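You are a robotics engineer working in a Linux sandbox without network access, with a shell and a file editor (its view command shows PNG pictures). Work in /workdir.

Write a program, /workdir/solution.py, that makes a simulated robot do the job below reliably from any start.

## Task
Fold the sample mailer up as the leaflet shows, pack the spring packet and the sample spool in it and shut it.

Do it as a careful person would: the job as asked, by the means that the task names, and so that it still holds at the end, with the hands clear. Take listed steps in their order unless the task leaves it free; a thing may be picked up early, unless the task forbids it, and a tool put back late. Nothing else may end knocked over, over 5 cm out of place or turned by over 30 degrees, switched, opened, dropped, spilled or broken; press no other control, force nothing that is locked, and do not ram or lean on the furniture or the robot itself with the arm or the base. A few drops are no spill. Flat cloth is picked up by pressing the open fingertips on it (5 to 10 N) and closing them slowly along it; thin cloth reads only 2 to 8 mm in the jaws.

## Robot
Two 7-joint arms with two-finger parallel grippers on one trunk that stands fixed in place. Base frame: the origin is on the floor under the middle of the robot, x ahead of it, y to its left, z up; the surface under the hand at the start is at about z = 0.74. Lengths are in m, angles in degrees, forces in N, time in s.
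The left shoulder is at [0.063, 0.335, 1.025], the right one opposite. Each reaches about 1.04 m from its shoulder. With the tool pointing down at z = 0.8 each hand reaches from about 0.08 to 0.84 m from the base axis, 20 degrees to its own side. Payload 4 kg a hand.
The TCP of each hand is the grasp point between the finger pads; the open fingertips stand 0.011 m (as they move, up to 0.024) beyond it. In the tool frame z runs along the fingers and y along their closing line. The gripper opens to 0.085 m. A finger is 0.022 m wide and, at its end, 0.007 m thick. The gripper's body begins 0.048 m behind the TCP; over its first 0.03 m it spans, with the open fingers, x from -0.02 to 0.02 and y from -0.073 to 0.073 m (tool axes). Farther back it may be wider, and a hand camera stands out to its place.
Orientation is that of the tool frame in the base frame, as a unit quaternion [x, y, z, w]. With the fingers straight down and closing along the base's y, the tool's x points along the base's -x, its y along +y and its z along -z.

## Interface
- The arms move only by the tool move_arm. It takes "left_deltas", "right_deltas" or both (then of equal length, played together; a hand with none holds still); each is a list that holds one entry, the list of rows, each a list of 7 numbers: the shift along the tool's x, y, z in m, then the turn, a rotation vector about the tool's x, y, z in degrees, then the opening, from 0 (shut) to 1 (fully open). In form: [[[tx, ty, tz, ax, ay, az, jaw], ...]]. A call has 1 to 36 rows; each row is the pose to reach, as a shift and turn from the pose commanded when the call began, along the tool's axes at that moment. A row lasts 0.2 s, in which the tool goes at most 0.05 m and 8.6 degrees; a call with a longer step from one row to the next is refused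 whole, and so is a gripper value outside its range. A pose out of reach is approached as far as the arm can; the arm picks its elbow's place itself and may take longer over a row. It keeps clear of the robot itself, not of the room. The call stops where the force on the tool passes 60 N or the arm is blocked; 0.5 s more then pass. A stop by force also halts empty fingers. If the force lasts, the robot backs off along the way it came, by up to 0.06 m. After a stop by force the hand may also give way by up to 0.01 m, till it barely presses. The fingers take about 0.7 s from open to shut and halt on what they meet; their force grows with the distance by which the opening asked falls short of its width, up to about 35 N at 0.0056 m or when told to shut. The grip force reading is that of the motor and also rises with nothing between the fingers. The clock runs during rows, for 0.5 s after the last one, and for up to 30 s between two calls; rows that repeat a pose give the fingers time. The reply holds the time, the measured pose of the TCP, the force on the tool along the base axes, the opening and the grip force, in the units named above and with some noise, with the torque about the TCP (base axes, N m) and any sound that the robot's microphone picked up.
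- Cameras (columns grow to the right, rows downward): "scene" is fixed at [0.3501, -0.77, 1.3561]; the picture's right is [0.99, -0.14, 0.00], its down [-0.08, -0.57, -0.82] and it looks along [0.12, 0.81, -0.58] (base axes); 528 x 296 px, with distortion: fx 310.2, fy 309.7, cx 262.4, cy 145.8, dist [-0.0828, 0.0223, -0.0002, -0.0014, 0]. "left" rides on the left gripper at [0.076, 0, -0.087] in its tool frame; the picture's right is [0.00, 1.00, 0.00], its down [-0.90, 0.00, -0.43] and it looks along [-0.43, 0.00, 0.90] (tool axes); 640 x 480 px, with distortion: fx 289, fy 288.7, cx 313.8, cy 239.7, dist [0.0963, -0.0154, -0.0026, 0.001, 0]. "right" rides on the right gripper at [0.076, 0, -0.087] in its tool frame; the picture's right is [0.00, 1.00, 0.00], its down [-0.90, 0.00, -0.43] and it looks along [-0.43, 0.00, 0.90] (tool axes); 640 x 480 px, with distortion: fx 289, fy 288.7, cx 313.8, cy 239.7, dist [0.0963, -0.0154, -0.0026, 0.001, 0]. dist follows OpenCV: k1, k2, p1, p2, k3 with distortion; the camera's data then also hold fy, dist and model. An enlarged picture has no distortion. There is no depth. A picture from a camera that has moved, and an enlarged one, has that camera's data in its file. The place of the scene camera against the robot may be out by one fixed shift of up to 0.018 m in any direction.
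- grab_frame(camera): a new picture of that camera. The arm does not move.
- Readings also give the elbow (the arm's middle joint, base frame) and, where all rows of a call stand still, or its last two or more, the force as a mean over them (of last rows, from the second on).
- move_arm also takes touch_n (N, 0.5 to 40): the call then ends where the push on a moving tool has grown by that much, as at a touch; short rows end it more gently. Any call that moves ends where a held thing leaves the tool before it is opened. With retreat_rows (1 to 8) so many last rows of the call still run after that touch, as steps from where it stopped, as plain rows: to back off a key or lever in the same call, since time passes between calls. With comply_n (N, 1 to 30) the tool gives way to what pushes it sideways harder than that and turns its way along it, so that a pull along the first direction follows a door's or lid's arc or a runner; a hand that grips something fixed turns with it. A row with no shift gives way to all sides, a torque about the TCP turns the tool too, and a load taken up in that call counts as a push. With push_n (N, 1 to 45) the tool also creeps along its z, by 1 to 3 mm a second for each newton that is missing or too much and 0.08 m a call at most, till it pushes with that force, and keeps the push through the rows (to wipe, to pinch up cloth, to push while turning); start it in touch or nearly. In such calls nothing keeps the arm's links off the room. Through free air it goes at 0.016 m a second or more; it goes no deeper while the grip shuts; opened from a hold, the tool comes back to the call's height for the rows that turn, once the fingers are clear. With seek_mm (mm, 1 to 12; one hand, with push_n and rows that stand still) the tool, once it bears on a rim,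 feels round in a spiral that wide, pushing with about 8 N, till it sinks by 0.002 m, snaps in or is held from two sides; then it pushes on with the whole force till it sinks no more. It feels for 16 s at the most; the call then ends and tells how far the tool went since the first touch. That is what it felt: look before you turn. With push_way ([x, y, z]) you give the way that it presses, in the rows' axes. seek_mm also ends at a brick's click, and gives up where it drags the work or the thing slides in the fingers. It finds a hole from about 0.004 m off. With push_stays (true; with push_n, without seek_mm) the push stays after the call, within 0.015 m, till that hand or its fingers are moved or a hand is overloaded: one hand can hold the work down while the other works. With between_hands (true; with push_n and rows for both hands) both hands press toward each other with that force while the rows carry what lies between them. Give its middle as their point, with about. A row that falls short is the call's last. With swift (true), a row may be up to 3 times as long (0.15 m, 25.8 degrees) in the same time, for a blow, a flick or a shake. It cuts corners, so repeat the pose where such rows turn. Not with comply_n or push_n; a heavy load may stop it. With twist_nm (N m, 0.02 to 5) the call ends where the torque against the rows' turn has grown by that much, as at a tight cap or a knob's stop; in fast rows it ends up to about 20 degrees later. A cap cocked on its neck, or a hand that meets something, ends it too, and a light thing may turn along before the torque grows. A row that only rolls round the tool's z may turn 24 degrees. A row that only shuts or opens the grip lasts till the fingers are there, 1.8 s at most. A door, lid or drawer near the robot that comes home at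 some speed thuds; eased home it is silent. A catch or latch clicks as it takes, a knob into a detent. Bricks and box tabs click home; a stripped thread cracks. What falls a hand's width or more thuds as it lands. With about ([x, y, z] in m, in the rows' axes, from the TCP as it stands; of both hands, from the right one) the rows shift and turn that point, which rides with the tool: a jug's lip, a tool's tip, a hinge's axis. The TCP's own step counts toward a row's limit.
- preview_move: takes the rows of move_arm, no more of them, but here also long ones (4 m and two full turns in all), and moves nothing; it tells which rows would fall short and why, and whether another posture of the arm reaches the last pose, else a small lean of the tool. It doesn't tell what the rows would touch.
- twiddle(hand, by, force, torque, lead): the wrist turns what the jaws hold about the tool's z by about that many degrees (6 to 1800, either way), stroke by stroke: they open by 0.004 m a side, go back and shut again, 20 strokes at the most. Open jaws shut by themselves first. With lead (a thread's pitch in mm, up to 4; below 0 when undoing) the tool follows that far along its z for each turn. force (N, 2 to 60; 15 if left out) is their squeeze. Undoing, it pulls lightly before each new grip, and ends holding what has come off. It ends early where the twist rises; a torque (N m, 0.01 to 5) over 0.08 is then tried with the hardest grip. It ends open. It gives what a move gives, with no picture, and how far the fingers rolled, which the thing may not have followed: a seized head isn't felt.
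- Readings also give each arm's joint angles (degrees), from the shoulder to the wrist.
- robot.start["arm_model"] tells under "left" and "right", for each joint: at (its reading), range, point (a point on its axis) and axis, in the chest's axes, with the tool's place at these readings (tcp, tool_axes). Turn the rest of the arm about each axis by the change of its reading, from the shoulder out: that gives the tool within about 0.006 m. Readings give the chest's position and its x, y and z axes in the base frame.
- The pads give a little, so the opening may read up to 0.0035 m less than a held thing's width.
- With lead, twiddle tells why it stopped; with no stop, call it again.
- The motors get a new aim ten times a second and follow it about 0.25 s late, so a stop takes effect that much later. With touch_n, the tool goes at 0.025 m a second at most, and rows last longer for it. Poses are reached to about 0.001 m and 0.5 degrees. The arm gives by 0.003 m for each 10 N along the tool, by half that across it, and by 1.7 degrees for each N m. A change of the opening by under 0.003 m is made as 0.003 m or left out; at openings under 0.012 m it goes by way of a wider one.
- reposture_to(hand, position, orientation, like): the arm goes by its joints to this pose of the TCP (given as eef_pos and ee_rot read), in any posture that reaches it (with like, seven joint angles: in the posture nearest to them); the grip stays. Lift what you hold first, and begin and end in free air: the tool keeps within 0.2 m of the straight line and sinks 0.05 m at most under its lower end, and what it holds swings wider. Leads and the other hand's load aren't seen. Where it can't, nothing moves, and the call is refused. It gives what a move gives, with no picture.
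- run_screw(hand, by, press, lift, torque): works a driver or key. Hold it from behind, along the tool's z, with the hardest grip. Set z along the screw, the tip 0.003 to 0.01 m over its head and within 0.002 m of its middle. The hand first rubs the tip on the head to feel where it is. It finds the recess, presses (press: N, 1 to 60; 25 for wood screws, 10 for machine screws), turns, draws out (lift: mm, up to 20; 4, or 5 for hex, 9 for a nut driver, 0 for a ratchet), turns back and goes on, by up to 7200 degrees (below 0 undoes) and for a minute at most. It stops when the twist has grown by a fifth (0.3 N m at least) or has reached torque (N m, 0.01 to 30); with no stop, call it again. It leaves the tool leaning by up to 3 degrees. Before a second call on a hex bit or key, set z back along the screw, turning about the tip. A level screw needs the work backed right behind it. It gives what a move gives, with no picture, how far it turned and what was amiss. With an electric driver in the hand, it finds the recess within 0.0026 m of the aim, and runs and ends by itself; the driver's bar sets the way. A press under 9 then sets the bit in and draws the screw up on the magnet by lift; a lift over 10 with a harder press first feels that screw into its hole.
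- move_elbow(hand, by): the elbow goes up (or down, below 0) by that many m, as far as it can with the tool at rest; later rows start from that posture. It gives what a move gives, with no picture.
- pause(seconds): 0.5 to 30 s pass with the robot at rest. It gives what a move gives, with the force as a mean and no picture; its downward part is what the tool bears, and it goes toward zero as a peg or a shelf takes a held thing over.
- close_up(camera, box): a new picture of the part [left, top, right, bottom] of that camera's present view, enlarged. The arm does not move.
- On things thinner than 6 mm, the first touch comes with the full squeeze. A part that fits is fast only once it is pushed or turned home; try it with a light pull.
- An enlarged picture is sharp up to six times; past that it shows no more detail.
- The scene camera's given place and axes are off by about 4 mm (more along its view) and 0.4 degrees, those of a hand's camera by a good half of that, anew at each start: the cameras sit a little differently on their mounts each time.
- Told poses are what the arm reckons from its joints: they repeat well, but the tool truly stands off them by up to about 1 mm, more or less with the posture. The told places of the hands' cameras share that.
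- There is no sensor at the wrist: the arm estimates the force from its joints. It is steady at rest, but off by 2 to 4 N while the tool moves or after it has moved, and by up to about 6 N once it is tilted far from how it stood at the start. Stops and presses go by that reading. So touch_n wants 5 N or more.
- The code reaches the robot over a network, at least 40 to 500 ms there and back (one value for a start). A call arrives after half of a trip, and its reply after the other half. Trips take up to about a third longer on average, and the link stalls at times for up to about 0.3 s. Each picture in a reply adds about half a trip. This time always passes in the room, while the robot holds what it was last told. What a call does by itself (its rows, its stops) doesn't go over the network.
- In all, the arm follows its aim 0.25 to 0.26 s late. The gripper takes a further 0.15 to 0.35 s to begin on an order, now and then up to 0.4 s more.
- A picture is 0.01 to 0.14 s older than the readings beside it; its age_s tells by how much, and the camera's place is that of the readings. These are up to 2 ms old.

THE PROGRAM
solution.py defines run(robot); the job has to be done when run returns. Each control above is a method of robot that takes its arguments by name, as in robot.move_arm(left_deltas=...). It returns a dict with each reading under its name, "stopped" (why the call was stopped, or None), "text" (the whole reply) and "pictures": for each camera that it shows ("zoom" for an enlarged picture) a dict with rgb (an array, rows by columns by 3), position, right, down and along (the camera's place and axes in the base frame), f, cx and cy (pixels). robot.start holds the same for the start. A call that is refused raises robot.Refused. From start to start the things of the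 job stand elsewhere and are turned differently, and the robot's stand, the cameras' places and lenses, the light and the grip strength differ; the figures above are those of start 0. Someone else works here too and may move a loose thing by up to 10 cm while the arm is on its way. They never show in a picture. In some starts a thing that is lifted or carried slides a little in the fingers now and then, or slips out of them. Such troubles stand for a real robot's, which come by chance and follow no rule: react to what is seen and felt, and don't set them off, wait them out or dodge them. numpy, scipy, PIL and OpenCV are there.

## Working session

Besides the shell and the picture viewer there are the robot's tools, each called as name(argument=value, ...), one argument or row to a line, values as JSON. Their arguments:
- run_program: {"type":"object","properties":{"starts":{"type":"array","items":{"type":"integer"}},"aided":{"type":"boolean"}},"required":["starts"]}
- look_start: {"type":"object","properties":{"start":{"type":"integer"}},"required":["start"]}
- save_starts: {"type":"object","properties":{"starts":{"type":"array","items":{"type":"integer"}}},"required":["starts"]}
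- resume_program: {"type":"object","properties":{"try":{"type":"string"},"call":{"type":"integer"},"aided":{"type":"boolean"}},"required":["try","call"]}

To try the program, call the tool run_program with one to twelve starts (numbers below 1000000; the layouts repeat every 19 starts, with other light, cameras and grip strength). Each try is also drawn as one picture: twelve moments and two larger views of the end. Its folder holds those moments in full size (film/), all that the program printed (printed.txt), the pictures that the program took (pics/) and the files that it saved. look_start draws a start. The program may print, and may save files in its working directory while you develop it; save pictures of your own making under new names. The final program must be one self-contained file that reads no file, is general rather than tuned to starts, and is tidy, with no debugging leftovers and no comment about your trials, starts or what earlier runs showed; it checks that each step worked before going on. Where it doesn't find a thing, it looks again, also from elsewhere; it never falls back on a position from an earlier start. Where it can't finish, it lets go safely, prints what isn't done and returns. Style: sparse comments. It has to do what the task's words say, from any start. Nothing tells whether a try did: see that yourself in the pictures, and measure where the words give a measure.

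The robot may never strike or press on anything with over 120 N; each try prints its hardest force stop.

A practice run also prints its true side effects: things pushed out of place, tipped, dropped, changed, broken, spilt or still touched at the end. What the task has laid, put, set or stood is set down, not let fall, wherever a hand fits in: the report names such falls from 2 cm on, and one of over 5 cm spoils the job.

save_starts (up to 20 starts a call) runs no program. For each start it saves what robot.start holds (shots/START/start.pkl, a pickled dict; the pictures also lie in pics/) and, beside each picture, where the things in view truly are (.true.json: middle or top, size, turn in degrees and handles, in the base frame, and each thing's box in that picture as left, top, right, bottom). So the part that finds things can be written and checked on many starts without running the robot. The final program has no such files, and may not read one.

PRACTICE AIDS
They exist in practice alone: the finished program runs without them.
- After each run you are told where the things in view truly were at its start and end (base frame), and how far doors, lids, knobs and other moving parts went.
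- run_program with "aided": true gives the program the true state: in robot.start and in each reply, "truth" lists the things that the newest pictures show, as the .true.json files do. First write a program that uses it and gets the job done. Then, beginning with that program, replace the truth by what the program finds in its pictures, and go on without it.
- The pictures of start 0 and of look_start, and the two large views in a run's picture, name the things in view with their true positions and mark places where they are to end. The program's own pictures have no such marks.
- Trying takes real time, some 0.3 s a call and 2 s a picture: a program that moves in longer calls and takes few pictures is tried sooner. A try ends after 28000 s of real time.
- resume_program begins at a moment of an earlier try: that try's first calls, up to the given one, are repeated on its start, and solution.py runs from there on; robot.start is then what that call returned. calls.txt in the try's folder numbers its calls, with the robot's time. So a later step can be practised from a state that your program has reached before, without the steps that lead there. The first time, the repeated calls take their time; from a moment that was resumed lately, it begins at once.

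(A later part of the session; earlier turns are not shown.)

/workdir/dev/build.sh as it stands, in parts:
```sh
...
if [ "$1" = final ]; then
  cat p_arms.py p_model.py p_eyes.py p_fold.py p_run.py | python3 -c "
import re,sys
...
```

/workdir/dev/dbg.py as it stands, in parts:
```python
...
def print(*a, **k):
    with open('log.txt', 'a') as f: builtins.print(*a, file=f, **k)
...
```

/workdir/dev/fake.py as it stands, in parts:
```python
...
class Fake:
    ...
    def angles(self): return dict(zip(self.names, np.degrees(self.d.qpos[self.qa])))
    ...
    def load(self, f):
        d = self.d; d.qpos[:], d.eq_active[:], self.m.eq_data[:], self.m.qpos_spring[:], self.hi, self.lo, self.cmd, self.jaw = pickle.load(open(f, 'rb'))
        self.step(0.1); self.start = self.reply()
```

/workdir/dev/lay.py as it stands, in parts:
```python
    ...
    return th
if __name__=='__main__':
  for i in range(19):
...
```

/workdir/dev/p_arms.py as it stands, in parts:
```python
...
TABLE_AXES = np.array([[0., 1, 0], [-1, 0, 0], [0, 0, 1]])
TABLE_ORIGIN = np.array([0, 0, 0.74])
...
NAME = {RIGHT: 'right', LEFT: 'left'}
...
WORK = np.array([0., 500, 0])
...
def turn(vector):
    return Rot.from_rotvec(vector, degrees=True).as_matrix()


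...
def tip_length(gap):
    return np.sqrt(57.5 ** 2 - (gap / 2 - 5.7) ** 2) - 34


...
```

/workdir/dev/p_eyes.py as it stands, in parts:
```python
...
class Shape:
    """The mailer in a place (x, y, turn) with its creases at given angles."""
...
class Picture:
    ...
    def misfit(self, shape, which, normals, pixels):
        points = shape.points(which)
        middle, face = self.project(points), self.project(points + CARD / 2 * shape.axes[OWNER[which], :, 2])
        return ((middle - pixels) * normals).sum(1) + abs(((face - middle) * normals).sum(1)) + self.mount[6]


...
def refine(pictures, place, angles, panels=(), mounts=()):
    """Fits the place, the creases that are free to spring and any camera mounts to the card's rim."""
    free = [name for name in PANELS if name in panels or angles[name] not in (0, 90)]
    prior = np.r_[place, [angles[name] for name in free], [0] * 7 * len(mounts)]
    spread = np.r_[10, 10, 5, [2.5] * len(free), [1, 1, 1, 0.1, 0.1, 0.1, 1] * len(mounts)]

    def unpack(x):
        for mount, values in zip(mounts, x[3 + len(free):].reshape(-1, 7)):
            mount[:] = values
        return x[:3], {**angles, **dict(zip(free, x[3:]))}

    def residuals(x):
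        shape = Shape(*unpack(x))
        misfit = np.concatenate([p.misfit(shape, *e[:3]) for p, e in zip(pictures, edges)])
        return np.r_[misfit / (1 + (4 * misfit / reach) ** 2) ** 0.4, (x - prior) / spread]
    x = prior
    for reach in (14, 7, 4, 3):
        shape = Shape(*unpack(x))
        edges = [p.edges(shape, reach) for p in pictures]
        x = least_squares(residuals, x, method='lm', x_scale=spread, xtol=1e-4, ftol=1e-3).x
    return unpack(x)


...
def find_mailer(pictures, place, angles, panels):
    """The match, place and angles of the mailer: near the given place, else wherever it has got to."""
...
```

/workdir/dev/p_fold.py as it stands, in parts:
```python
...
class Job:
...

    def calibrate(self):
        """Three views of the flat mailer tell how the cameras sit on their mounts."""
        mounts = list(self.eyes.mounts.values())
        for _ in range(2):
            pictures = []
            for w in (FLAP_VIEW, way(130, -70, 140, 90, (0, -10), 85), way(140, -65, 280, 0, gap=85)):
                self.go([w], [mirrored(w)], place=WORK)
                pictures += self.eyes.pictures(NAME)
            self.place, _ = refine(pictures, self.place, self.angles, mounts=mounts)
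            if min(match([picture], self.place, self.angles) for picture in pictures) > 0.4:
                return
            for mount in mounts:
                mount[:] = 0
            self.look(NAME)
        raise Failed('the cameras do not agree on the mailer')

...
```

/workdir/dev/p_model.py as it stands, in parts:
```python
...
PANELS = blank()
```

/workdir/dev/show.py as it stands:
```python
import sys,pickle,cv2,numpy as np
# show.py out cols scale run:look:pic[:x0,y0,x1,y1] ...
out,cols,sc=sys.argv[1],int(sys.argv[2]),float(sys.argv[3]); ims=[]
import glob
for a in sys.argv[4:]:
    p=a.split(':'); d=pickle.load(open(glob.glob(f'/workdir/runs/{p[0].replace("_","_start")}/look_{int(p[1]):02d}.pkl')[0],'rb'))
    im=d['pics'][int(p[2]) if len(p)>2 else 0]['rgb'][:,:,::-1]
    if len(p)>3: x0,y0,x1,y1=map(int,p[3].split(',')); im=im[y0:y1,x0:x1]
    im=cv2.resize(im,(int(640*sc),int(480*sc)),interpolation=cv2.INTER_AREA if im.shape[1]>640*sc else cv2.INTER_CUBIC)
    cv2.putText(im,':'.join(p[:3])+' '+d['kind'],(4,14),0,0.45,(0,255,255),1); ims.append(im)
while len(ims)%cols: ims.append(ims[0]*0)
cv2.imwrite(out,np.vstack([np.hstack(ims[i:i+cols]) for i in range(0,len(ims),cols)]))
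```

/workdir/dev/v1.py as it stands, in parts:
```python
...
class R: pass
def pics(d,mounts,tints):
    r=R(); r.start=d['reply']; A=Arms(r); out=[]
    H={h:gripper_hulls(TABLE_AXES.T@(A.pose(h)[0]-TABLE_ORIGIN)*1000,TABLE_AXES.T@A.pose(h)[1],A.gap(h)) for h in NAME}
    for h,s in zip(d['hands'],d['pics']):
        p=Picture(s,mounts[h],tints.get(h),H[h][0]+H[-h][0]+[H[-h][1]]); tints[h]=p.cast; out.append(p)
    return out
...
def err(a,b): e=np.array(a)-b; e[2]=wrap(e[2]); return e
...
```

```bash
cd /workdir/dev; sed -n '/^turned/,/^taken/p' ../runs/044_start5/log.txt | cut -c1-175; echo; sed -n '/^turned/,/^taken/p' ../runs/044_start39/log.txt | cut -c1-175; python3 show.py /tmp/a.png 4 0.6 044_5:7:0 044_5:7:1 044_5:18:0 044_5:18:1 044_44:12:0 044_44:12:1 044_44:13:0 044_44:13:1
```

```text
turned t=76  off [ 0.8  0.3 -0. ]  FL 0 0 0 FR 0 -1 -1 g 0.0 0.0
LOOK 9 survey_across t=81 [ 45.4 440.3  89.9] m 0.70 err [-0.4  5.1 -0.1]
lifted t=113  off [-1.   1.7  1. ]  FL -11 -6 39 FR -1 -1 2 g 85.0 0.0
over t=130  off [0.  2.4 1.5]  FL -9 -5 38 FR 0 2 0 g 85.0 0.0
front t=134  off [0.1 2.4 1.4]  FL -9 -6 38 FR 0 0 0 g 85.0 0.0
   ! 134.8 stopped in row 3 (left hand): the held thing left the tool; the commanded pose is now the measured one
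   ! 140.9 left hand out of reach, approached as far as the arm can: row 1
LOOK 14 survey_across t=142 [ 46.5 436.4  91.2] m 0.94 err [ 0.5 -0.2 -0.1] F=0/1 B=0/0 K=-1/0
lifted t=157 F=24 off [0.1 0.6 0.2]  FL -14 -6 43 FR -1 1 0 g 85.0 0.0
over t=174 F=147 lfe=-28 rfe=-28 off [0.9 1.3 0.4]  FL -12 -6 42 FR 7 -1 7 g 85.0 0.0
front t=178 F=88 lfe=-13 rfe=-13 off [1.1 1.3 0.4]  FL -12 -5 43 FR 0 1 3 g 85.0 0.0
LOOK 16 survey_across t=183 [ 47.6 436.5  91.5] m 0.94 err [-0.2 -0.3 -0.2] F=89/88 B=-0/0 lfe=-17/-13 rfe=-12/-13 K=-1/0
tuck t=201 K=23 off [-0.1  0.3  0.1]  FL 0 0 -1 FR 14 -4 41 g 0.0 85.0
pinched t=208 K=89 off [-0.5  0.5  0.1]  FL 0 0 0 FR 15 -4 41 g 2.9 85.0
raised t=217 B=39 L=4 K=47 off [-2.8  1.5  0.4]  FL 0 1 0 FR 3 -5 35 g 3.3 85.0
LOOK 18 survey_across t=223 [ 45.3 437.6  91.7] m 0.57 err [ 6.5  0.1 -0.2] F=77/86 B=0/27 lfe=-0/-13 rfe=27/-13 K=40/38
UPSET it has been moved t=235 F=86 B=27 L=0 K=38 off [-6.4 -0.   0.1] tilt 27 FL 0 -1 0 FR 14 -4 42 g 0.0 85.0
LOOK 20 survey_across t=244 [ 48.8 437.1  91.7] m 0.62 err [ 6.4 -0.1  0. ] F=71/83 B=0/26 lfe=6/-13 rfe=9/-13 K=39/38
pinched t=263 F=83 K=90 off [-6.8  0.1  0.2] tilt 27 FL -2 2 4 FR 15 -5 42 g 2.9 85.0
raised t=272 F=70 B=40 L=3 K=46 off [-1.2 -0.3 -0.1]  FL 5 1 -4 FR 4 -6 37 g 2.9 85.0
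LOOK 22 survey_across t=278 [ 47.8 436.7  91.7] m 0.82 err [0.2 0.1 0.2] F=71/70 B=30/29 lfe=-12/-13 rfe=-15/-13 K=42/40
over t=318 B=148 lbe=-28 rbe=-28 L=1 K=39 off [0.9 2.7 0.6]  FL -1 0 11 FR 3 -10 35 g 0.0 85.0
back t=321 B=89 lbe=-13 rbe=-13 off [0.9 2.7 0.6]  FL 0 -2 -1 FR 3 -10 35 g 0.0 85.0
LOOK 24 survey_across t=328 [ 51.5 438.   92.2] m 0.83 err [ 2.1 -0.   0.1] F=73/70 B=89/88 lfe=-12/-13 rfe=-13/-13 lbe=-16/-13 rbe=-16/-13 K=40/39
taken t=349 F=87 B=83 off [ 1.8 -0.5 -0.5]  FL -1 -2 -1 FR -2 0 0 g 85.0 2.9

turned t=101 lO=-1 rW=1 off [ -4.2 -13.4  -0.6]  FL 0 0 1 FR 0 1 0 g 0.0 0.0
LOOK 11 survey_across t=106 [ 43.5 422.6  90. ] m 0.88 err [2.7 1.  0.5]
lifted t=141 F=8 lO=0 rT=1 off [-1.5 -0.2  0. ]  FL -13 -5 43 FR 0 1 0 g 85.0 0.0
over t=158  off [-3.5  1.8  1.2]  FL -12 -4 42 FR -1 1 1 g 85.0 0.0
front t=162  off [-3.5  1.8  1.2]  FL -12 -4 42 FR -1 1 0 g 85.0 0.0
   ! 163.0 stopped in row 3 (left hand): the held thing left the tool; the commanded pose is now the measured one
   ! 168.5 right hand out of reach, approached as far as the arm can: row 1
   ! 170.6 left hand out of reach, approached as far as the arm can: row 1
LOOK 16 survey_across t=172 [ 41.3 422.7  91.1] m 0.93 err [1.7 0.1 0.3] F=9/8 B=0/0 K=-1/0
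lifted t=188 F=27 off [-1.4  0.1 -0.4]  FL -12 -5 44 FR -2 1 1 g 85.0 0.0
over t=206 F=147 lfe=-28 rfe=-28 off [-1.1  0.2 -0.3]  FL -12 -5 43 FR 6 -1 8 g 85.0 0.0
front t=209 F=88 lfe=-13 rfe=-13 off [-1.1  0.2 -0.3]  FL -12 -5 44 FR -3 2 0 g 85.0 0.0
LOOK 18 survey_across t=214 [ 41.9 421.4  90.9] m 0.96 err [ 1.3 -0.2  0.1] F=88/88 B=0/0 lfe=-14/-13 rfe=-12/-13 K=-1/0
tuck t=234 lT=-1 K=26 off [-1.8  0.6 -0.2]  FL 1 0 0 FR 15 -4 46 g 0.0 85.0
pinched t=241 K=90 off [-2.   0.6 -0.2]  FL -5 -2 2 FR 15 -4 46 g 3.2 85.0
raised t=250 B=40 L=4 K=46 off [-0.1  2.6  0.3]  FL 2 2 -3 FR 4 -5 38 g 3.2 85.0
LOOK 20 survey_across t=258 [ 43.  424.   91.4] m 0.84 err [ 1.2 -0.   0.2] F=88/88 B=28/28 lfe=-15/-13 rfe=-12/-13 K=42/40
over t=299 B=150 lbe=-34 rbe=-34 rT=-0 L=1 K=40 off [1.6 3.  0.7]  FL 0 -1 11 FR 3 -8 34 g 0.0 85.0
back t=302 B=90 lbe=-17 rbe=-17 off [1.6 3.  0.7]  FL 1 0 -1 FR 3 -8 34 g 0.0 85.0
   ! 303.6 stopped in row 3 (right hand): the held thing left the tool; the commanded pose is now the measured one
LOOK 22 survey_across t=310 [ 46.6 424.7  92.5] m 0.95 err [ 1.4 -1.1  0.6] F=88/87 B=91/90 lfe=-14/-13 rfe=-12/-13 lbe=-15/-17 rbe=-17/-17 K=40/40
taken t=332 B=84 off [ 0.9  1.7 -0.7]  FL 1 1 0 FR -1 2 5 g 85.0 2.7
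```

View /tmp/a.png

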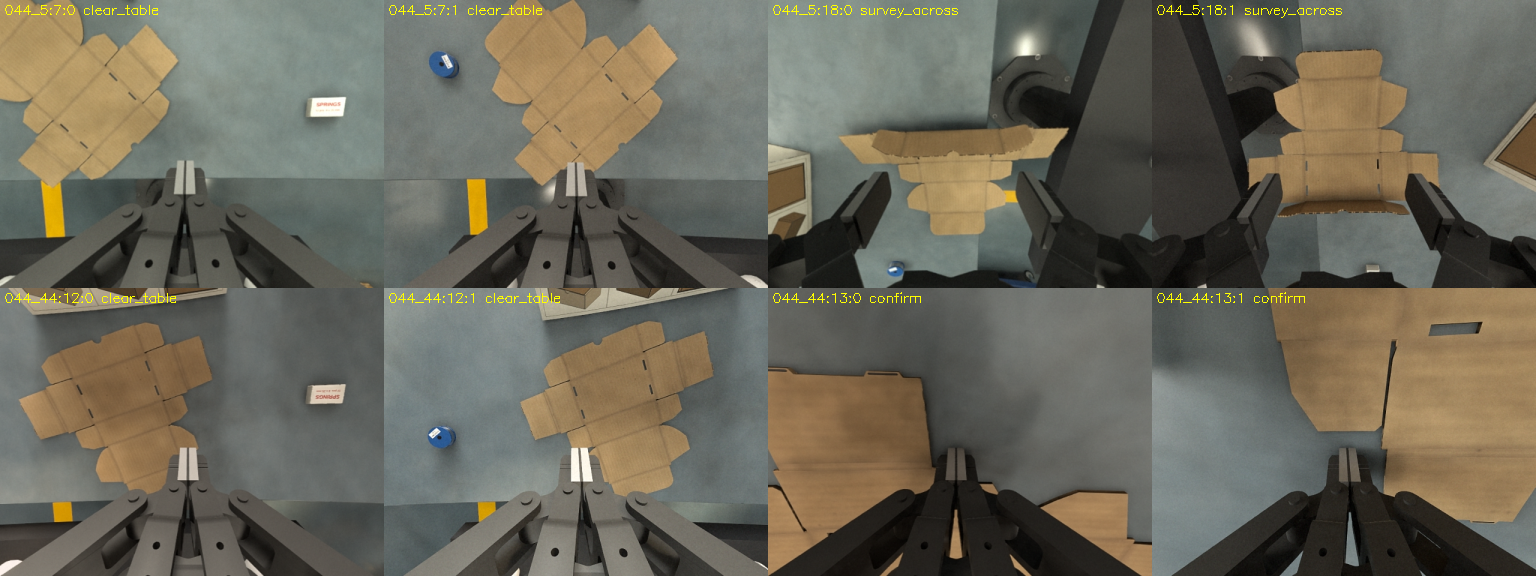

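```bash
cd /workdir/dev; cat kin.py; python3 - <<'E'
exec(open('data.py').read())
for r in sorted(glob.glob('/workdir/runs/04[24]_*')):
    for f in sorted(glob.glob(r+'/look_*.pkl')):
        d=pickle.load(open(f,'rb'))
        if d['kind']=='confirm' and len(d['hands'])==1 and d['angles']['front']<18:
            h=d['hands'][0]; R=d['reply']; n=NAME[h]
            p=TABLE_AXES.T@(np.array(R[n+'_eef_pos'])-TABLE_ORIGIN)*1000+(TABLE_AXES.T@Rot.from_quat(R[n+'_ee_rot']).as_matrix())[:,2]*tip_length(0)
            print(r[-11:],f[-6:-4],n,np.round(R[n+'_joint angles']),'tip',turn([0,0,-d['place'][2]])@(p-[*d['place'][:2],0]),'F',TABLE_AXES.T@R[n+'_wrist_force'],'gap',R[n+'_finger_gap'])
E
sed -n 1,3p ../runs/044_start5/calls.txt | cut -c1-300; ls ../runs/044_start5/film | head -20
```

```text
class Kin:
    def __init__(self, model, chest):
        self.at = np.array(model['at']); self.lim = np.array(model['range'])
        self.pt = np.array(model['point']) + chest
        self.ax = np.array([unit(a) for a in model['axis']])
        self.tcp = np.array(model['tcp']) + chest
        self.R = Rot.from_matrix(np.array(model['tool_axes']).T).as_matrix()
        self.K = np.array([np.cross(np.eye(3), a) for a in self.ax]); self.KK = self.K @ self.K
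    def fk(self, q):
        t = np.radians(q - self.at)[:, None, None]
        turns = np.eye(3) + np.sin(t) * self.K + (1 - np.cos(t)) * self.KK
        R, o = np.eye(3), np.zeros(3); P, X = np.empty((7, 3)), np.empty((7, 3))
        for i in range(7):
            P[i] = R @ self.pt[i] + o; X[i] = R @ self.ax[i]
            R = R @ turns[i]; o = P[i] - R @ self.pt[i]
        p = R @ self.tcp + o
        return p, R @ self.R, np.vstack([np.cross(X, p - P).T, X.T]), P
    def ik(self, p, R, q, n=40):
        q = np.array(q, float); mid = self.lim.mean(1); half = (self.lim[:, 1] - self.lim[:, 0]) / 2
        for i in range(n):
            p1, R1, J, _ = self.fk(q)
            e = np.r_[p - p1, Rot.from_matrix(R @ R1.T).as_rotvec()]
            if i > 2 and np.abs(e).max() < 1e-4: break
            Ji = J.T @ np.linalg.inv(J @ J.T + 1e-4 * np.eye(6))
            u = (q - mid) / half
            d = np.degrees(Ji @ e - (np.eye(7) - Ji @ J) @ (0.1 * u ** 9))
            q = np.clip(q + d * min(1, 15 / np.abs(d).max()), self.lim[:, 0], self.lim[:, 1])
        return q, np.linalg.norm(e[:3]) * 1000 + np.degrees(np.linalg.norm(e[3:]))
042_start19 16 left [ 39.  43.  28. 110. -34.  35. -79.] tip [ -30.  -135.8    0.6] F [1.3 1.  3.9] gap 0.0
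042_start19 18 left [ 40.  43.  29. 109. -34.  36. -78.] tip [ -30.2 -139.2    0.7] F [-0.8 -0.6  3.1] gap 0.0
042_start22 12 right [ 27.  41.  11. 109. -13.  31. -98.] tip [  30.  -138.1    0.5] F [ 0.4 -1.   2.4] gap 0.0
042_start23 14 right [ 30.  41.  14. 110. -18.  31. -94.] tip [  29.  -138.5    0.6] F [0.3 0.9 0.9] gap 0.0
042_start26 14 right [  16.   41.   -5.  109.    7.   30. -116.] tip [  31.7 -139.3    0.8] F [3.  1.6 3.1] gap 0.0
042_start29 14 right [ 34.  41.  21. 110. -26.  33. -86.] tip [  30. -138.    1.] F [-0.3 -0.6  0.6] gap 0.0
042_start33 16 left [-119.  -76.  -94.  108.  -78.   83.  -46.] tip [ -29.9 -138.2    0.7] F [-1.4 -1.3  2.1] gap 0.0
044_start33 15 left [ 40.  43.  29. 110. -35.  36. -78.] tip [ -29.2 -136.9    0.7] F [-1.3 -1.5  1.8] gap 0.0
044_start39 15 right [ 50.  46.  43. 113. -48.  41. -66.] tip [  30.5 -138.1    0.9] F [-0.2  1.8  1.5] gap 0.0
044_start39 17 right [ 31.  40.  16. 112. -20.  31. -91.] tip [  30.3 -141.1    0.5] F [1.  1.5 2.8] gap 0.0
044_start44 20 left [ 52.  50.  50. 110. -54.  47. -61.] tip [ -32.3 -138.4    1. ] F [1.3 0.  2.6] gap 0.0
044_start46 15 left [ 47.  46.  41. 111. -46.  41. -68.] tip [ -29.3 -138.2    0.7] F [-1.1 -1.8  4.3] gap 0.0
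/044_start5 13 right [ 42.  44.  33. 110. -39.  37. -74.] tip [  29.9 -137.3    0.7] F [-1.9  2.7  1.2] gap 0.0
/044_start5 15 right [ 33.  42.  21. 109. -25.  34. -85.] tip [  28.  -138.8    1.3] F [-0.4 -0.3  1.8] gap 0.0
044_start50 15 left [ 55.  52.  55. 111. -58.  50. -59.] tip [ -29.6 -135.7    0.6] F [ 1.1 -0.7  0.6] gap 0.0
1 8.8 s reposture_to
2 17.1 s reposture_to
3 19.0 s move_arm
00_0s.png
01_30s.png
02_54s.png
03_88s.png
04_113s.png
05_162s.png
06_208s.png
07_266s.png
08_360s.png
09_472s.png
10_596s.png
11_739s.png
```

```bash
cd /workdir/dev
cat > v11.py <<'E'
exec(open('v1.py').read())
def load(pat):
    for f in sorted(glob.glob(f'/workdir/runs/{pat}/look_*.pkl')):
        d=pickle.load(open(f,'rb')); d['id']=f.split('/')[-2].replace('start','')+':'+str(int(f[-6:-4])); yield d
def P_of(d): return pics(d,d['mounts'],d['casts'])
if __name__=='__main__' and sys.argv[0]=='v11.py':
    class Tilted(Shape):
        def __init__(s,place,angles):
            Shape.__init__(s,place[:3],angles); R=turn([place[4],place[5],0]); c=np.array([*place[:2],0])
            s.axes=R@s.axes; s.origins=(s.origins-c)@R.T+c+[0,0,place[3]]
    def refine2(pictures,place,angles,sp):
        free=[n for n in PANELS if angles[n] not in(0,90)]; prior=np.r_[place,0,0,0,[angles[n] for n in free]]; spread=np.r_[10,10,5,sp,[2.5]*len(free)]
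        un=lambda x:(x[:6],{**angles,**dict(zip(free,x[6:]))})
        def res(x):
            S=Tilted(*un(x)); m=np.concatenate([p.misfit(S,*e[:3]) for p,e in zip(pictures,edges)]); return np.r_[m/(1+(4*m/reach)**2)**0.4,(x-prior)/spread]
        x=prior
        for reach in(5,3):
            edges=[p.edges(Tilted(*un(x)),reach) for p in pictures]; x=least_squares(res,x,method='lm',x_scale=spread,xtol=1e-4,ftol=1e-3).x
        return x[:6]
    E=[]
    for d in load(sys.argv[1]):
        if d['kind'] not in('view','put_in'): continue
        P=P_of(d); q,pl,an=find_mailer(P,d['guess'],d['angles'],d['panels'])
        alt=[refine2(P,pl,an,sp) for sp in([0.3,0.2,0.2],[1,0.5,0.5],[1,0.5,0.01],[1,0.01,0.01])]
        e=[err(p[:3],d['place'])*[d['hands'][0],1,1] for p in [pl]+alt]; E.append(e)
        if abs(e[0]).max()>2.9: print(d['id'],*e[:3],alt[1][3:])
    E=np.array(E); print('mean',*E.mean(0)); print('rms',*np.sqrt((E**2).mean(0)).round(2).tolist()); print('max',*abs(E).max(0))
E
time python3 v11.py '044_*'
```

```text
044_39:26 [-3.3  0.6  0.4] [-3.   0.8  0.5] [-3.5  1.3  0.5] [-1.7  0.5  0.7]
044_44:30 [-0.4  3.9  0.6] [-0.3  3.8  0.5] [-0.4  3.8  0.6] [-0.4  0.4  0.1]
044_44:31 [-0.8  3.7  0.4] [-0.7  3.7  0.4] [-0.7  3.7  0.4] [-0.2  0.1  0.2]
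044_44:32 [-3.   3.3  0.7] [-2.8  3.2  0.7] [-2.5  3.1  0.7] [ 0.6  0.3 -0.2]
044_44:37 [-3.3  1.8  0.1] [-3.2  2.   0.2] [-2.8  1.9  0.2] [ 0.9 -0.3 -0.2]
044_5:28 [-3.9  1.   0.4] [-3.3  1.1  0.4] [-2.9  1.3  0.4] [-0.7  0.9  0.7]
044_5:31 [-3.8  1.2 -0.3] [-2.9  1.1 -0.4] [-2.1  1.3 -0.4] [ 0.2  0.7 -0.6]
mean [-1.   0.4  0. ] [-1.   0.4  0. ] [-1.2  0.3  0. ] [-1.4  0.3  0. ] [-1.4  0.4  0. ]
rms [1.57, 1.21, 0.38] [1.52, 1.19, 0.4] [1.65, 1.2, 0.4] [1.9, 1.19, 0.39] [1.91, 1.19, 0.39]
max [3.9 3.9 1. ] [3.3 3.8 1. ] [3.5 3.8 1.4] [4.1 3.9 1.2] [4.2 3.8 1.2]
real	0m57.590s
user	0m57.101s
sys	0m0.580s
```

```bash
cd /workdir/dev; cat > v12.py <<'E'
exec(open('v11.py').read())
for r in sorted(glob.glob('/workdir/runs/'+sys.argv[1])):
    D=list(load(r.split('/')[-1])); i=[d['kind'] for d in D].index('calibrate'); n=sum(d['kind']=='calibrate' for d in D); M=D[i+n]['mounts']
    print(r[-11:],*[np.round(M[h],2).tolist() for h in NAME],'joint',err(D[i+n]['guess'],D[i]['place']))
    for k in(0,1):
        print('    ',NAME[D[i]['hands'][k]],*[err(refine([pics(d,M,d['casts'])[k]],d['place'],FLAT)[0],d['place']) for d in D[i:i+n]])
E
python3 v12.py '044_*'; grep LOOK ../runs/044_start5/log.txt | sed -n '9,22p' | cut -c1-100
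```

```text
044_start33 [0.19, -1.88, 0.02, -0.04, 0.05, -0.07, 0.37] [0.88, 0.23, -1.46, -0.13, -0.18, 0.12, 0.53] joint [1.4 0.1 0. ]
     right [1.5 0.3 0. ] [ 1.2 -0.  -0.1] [ 1.5  0.1 -0.1]
     left [ 1.3 -0.3  0.1] [ 1.  -0.  -0.1] [ 1.2  0.  -0.1]
044_start39 [1.14, 0.43, -1.77, -0.15, -0.16, 0.18, 0.44] [-0.19, -0.34, -0.33, -0.04, -0.05, -0.22, 1.01] joint [1.4 0.4 0.3]
     right [0.  1.5 0.6] [1.  0.5 0.2] [0.8 0.6 0.4]
     left [1.9 0.1 0.2] [1.3 0.3 0.3] [1.7 0.3 0.3]
044_start44 [0.82, 0.79, 1.41, -0.18, 0.11, -0.1, 0.55] [-4.57, 1.48, 5.49, 0.16, -0.16, 0.43, 0.4] joint [-0.4  1.1  0. ]
     right [-0.6  0.4  0.1] [-0.4  1.1 -0.1] [-0.6  0.7 -0.1]
     left [0.1 2.3 0.2] [ 0.1  2.  -0. ] [-0.   1.5 -0.1]
044_start46 [-2.84, -0.11, 1.2, -0.31, -0.02, 0.06, 0.38] [3.14, 2.01, -0.3, -0.14, 0.04, 0.21, 0.76] joint [ 0.3 -0.3 -0.1]
     right [ 0.8 -0.6 -0.1] [ 0.6 -0.6 -0.2] [ 1.2 -0.2 -0.2]
     left [-0.5 -0.4 -0.1] [ 0.2 -0.  -0.2] [-0.4  0.2 -0.2]
/044_start5 [2.63, 0.26, 4.26, -0.02, -0.01, 0.14, 0.67] [-1.93, -0.45, 2.72, -0.0, -0.07, -0.03, 0.75] joint [-0.1 -0.1  0. ]
     right [-0.9 -0.  -0. ] [-0.5 -0.  -0.1] [-1.  -0.5 -0.2]
     left [0.1 0.6 0.1] [ 0.1 -0.  -0.1] [ 0.2  0.1 -0.1]
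044_start50 [-0.47, 0.78, 1.16, -0.11, 0.25, -0.06, 0.39] [0.47, 0.09, -7.0, -0.14, -0.27, -0.05, 0.25] joint [ 0.4 -0.7  0. ]
     right [ 0.6 -1.3  0. ] [ 0.7 -1.2  0. ] [ 0.6 -0.8  0.1]
     left [ 0.2 -0.3 -0. ] [ 0.2 -1.  -0. ] [ 0.   0.3 -0.1]
LOOK 25 view t=351 [  3.  500.   -0.4] m 0.77 err [1.3 0.7 0. ] B=84/83 lfe=-13/-13 lbe=-13
LOOK 26 view t=375 [  3.6 500.2  -0.5] m 0.85 err [1.2 0.5 0.1] B=82/81 lfe=90/89 lbe=87/86
LOOK 27 view t=391 [  4.1 500.4  -0.6] m 0.85 err [2.2 0.7 0.1] B=81/81 lO=28
LOOK 28 view t=435 [  6.1 500.8  -0.3] m 0.58 err [3.9 1.  0.4] B=90/88
LOOK 29 view t=454 [ -1.3 500.3  -0.2] m 0.71 err [-1.4  1.  -0.3] B=89/88 rfe=-13/-13 rbe=-10
LOOK 30 view t=478 [ -1.6 500.4  -0.2] m 0.75 err [-1.6  0.7 -0.1] B=89/88 rfe=84/89 rbe=90/90
LOOK 31 view t=496 [ -4.  500.9  -0.4] m 0.68 err [-3.8  1.2 -0.3] B=89/88 rO=28
LOOK 32 view t=545 [ -2.4 500.   -0.5] m 0.81 err [-2.5  0.7 -0.6] B=90/89
LOOK 33 survey_sides t=554 [  0.  500.7  -0.1] m 0.80 err [ 0.4  1.7 -0.1] L=-1 K=34
LOOK 36 put_in t=574 [  1.9 500.7   0.3] m 0.80 err [2.2 1.6 0.3]
LOOK 37 survey_sides t=588 [ -0.4 500.1   0.5] m 0.79 err [-0.7  1.4  0.5] L=-1 K=34
LOOK 41 put_in t=611 [ -1.7 500.    0. ] m 0.78 err [-2.2  1.3 -0.3]
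LOOK 42 survey_sides t=625 [  0.2 500.4   0.4] m 0.79 err [-1.2  1.4  0.4] L=-1 K=34
LOOK 44 view t=637 [  3.1 499.5  -0.1] m 0.82 err [ 2.1  0.8 -0.2] L=-0/-1 K=30
```

```bash
cd /workdir/dev; cat > v13.py <<'E'
exec(open('v11.py').read())
src=open('p_eyes.py').read()
def variant(*reps):
    g=dict(globals()); s=src
    for a,b in reps: assert a in s,a; s=s.replace(a,b)
    exec(s,g); return g['refine']
W=("[1, 1, 1, 0.1, 0.1, 0.1, 1]",)
V={'base':variant(),'twice':variant(("(14, 7, 4, 3)","(14, 14, 7, 5, 4, 3, 3)")),
   'loose':variant((W[0],"[3,3,4,0.25,0.25,0.25,1]"),("(14, 7, 4, 3)","(14, 14, 7, 5, 4, 3, 3)")),
   'tight':variant((W[0],"[0.3,0.3,0.4,0.02,0.02,0.02,1]"),("(14, 7, 4, 3)","(14, 14, 7, 5, 4, 3, 3)"))}
E={k:[] for k in V}
for r in sorted(glob.glob('/workdir/runs/'+sys.argv[1])):
    D=list(load(r.split('/')[-1])); i=[d['kind'] for d in D].index('calibrate'); n=sum(d['kind']=='calibrate' for d in D)
    M={h:np.zeros(7) for h in NAME}; P=[p for d in D[i:i+n] for p in pics(d,M,d['casts'])]
    Q=[(d,D[j+1]['angles'],pics(d,M,d['casts'])) for j,d in enumerate(D[:-1]) if d['kind'] in('view','put_in') and not any('outer' in p for p in d['panels'])]
    out=[]
    for k,f in V.items():
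        for m in M.values(): m[:]=0
        pl,_=f(P,D[i]['guess'],FLAT,(),list(M.values()))
        e=np.array([err(refine(p,d['guess'],a)[0],d['place'])*[d['hands'][0],1,1] for d,a,p in Q]); E[k]+=list(e); out+=[k,err(pl,D[i]['place'])[:2],abs(e).max(0)[:2]]
    print(r[-7:],*out)
for k,e in E.items(): e=np.array(e); print(k,'mean',e.mean(0),'std',e.std(0).round(2).tolist(),'max',abs(e).max(0))
E
time python3 v13.py '044_*'
```

```text
start33 base [1.4 0.1] [2.7 1.3] twice [1.4 0.1] [2.7 1.3] loose [1.4 0.1] [2.7 1.2] tight [1.3 0.1] [2.5 1.4]
start39 base [1.4 0.4] [3.2 3.3] twice [1.3 0.4] [3.4 3.3] loose [1.5 0.6] [3.3 3.5] tight [1.3 0.2] [3.3 3. ]
start44 base [-0.4  1.1] [3.2 3.7] twice [-0.4  1.1] [3.3 3.8] loose [-0.5  1.3] [3.3 3.5] tight [-0.4  0.3] [2.7 1.8]
start46 base [ 0.3 -0.3] [1.4 1. ] twice [ 0.3 -0.4] [1.4 1. ] loose [ 0.2 -0.3] [1.4 1. ] tight [ 0.2 -0.4] [1.8 1.6]
_start5 base [-0.1 -0.1] [3.9 2. ] twice [-0.1 -0.1] [3.7 1.9] loose [-0.  -0.2] [4.1 2.2] tight [-0.2  0.3] [5. 2.]
start50 base [ 0.4 -0.7] [1.5 1.9] twice [ 0.4 -0.7] [1.6 1.9] loose [ 0.4 -0.6] [1.6 1.9] tight [ 0.6 -0.5] [1.6 2.1]
base mean [-1.   0.5  0. ] std [1.14, 1.14, 0.39] max [3.9 3.7 1. ]
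twice mean [-1.   0.5  0. ] std [1.14, 1.17, 0.41] max [3.7 3.8 1.2]
loose mean [-1.   0.5 -0.1] std [1.13, 1.13, 0.39] max [4.1 3.5 1. ]
tight mean [-1.1  0.2  0. ] std [1.22, 1.08, 0.47] max [5.  3.  1.3]
real	0m33.950s
user	0m33.822s
sys	0m0.676s
```

```bash
cd /workdir/dev; cat > v14.py <<'E'
exec(open('v11.py').read())
for w in (1,0.6,0.5,0.35):
    E=[]
    for r in sorted(glob.glob('/workdir/runs/'+sys.argv[1])):
        D=list(load(r.split('/')[-1])); est=None
        for j,d in enumerate(D[:-1]):
            if d['kind']!='view': continue
            if (d['guess']==WORK).all(): est=WORK
            est=est+(D[j+1]['guess']-est)*w; E.append(err(est,d['place'])*[d['hands'][0],1,1])
    E=np.array(E); print(w,'mean',E.mean(0),'rms',np.sqrt((E**2).mean(0)).round(2).tolist(),'max',abs(E).max(0))
E
python3 v14.py '044_*'; ls /tmp/*.pkl; sed -n 40,70p sim.py; cat t7.py
```

```text
1 mean [-0.7  0.4  0.1] rms [1.4, 1.19, 0.37] max [3.8 3.9 0.8]
0.6 mean [-0.4  0.4  0. ] rms [1.07, 1.09, 0.33] max [2.7 3.3 0.8]
0.5 mean [-0.3  0.5  0. ] rms [1.0, 1.07, 0.32] max [2.6 3.1 0.8]
0.35 mean [-0.1  0.5  0. ] rms [0.94, 1.05, 0.31] max [2.3 2.4 0.7]
/tmp/creased.pkl
/tmp/ears.pkl
/tmp/flat.pkl
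/tmp/hooked.pkl
/tmp/one.pkl
/tmp/packed.pkl
/tmp/raised.pkl
/tmp/turned.pkl
/tmp/two.pkl
/tmp/walls.pkl
/tmp/wings.pkl
    def home(self, hand): self.arms.move({hand: [way(250 * hand, 450, 330, 90, (0, -15), 85)]})
    def note(self, tag):
        r = self.r
        if self.quiet: r.snap(tag, True); return
        bad = {}; arm = 999
        for _, to in r.rows[self.k:]:
            for h,(p,R,j) in to.items():
                self.q[h], e = KIN[h].ik(p,R,self.q[h]); mg = np.minimum(self.q[h]-KIN[h].lim[:,0],KIN[h].lim[:,1]-self.q[h])
                if e>0.5 or mg.min()<4: bad[h]=(round(e),self.q[h].round().astype(int).tolist())
            P=[KIN[h].fk(self.q[h])[3] for h in KIN]; arm=min(arm,1000*segdist(P[0][3],P[0][5],P[1][3],P[1][5])-95)
        self.k = len(r.rows); now = r.angles(); was = self.__dict__.setdefault('was', {})
        new = {k: v for k, v in now.items() if abs(v - was.get(k, 0)) > 1.5}; was.update(new)
        print(f'{tag} t={r.d.time:.0f}', ' '.join(f'{k}={v:.0f}' for k,v in new.items()), 'off',self.true_place()-self.place+self.err, 'tilt %.0f'%np.degrees(np.arccos(min(1,r.d.body('base').xmat[8]))), f'peak {r.peak:.0f} hands {self.gapmin:.0f} arms {arm:.0f}', 'LOCK'*int(r.d.eq_active[-2:].sum()), bad or '')
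        r.peak=0; self.gapmin=999; r.snap(tag)
exec(open('sim.py').read())
S=Sim('wings',mu_card=0.6,mu_pad=0.9); S.let_go(LEFT); S.grip=None; S.survey_sides(); S.r.bend(L=105,K=105); S.survey_sides(); S.note('sprung'); S.close_lid(1)
```

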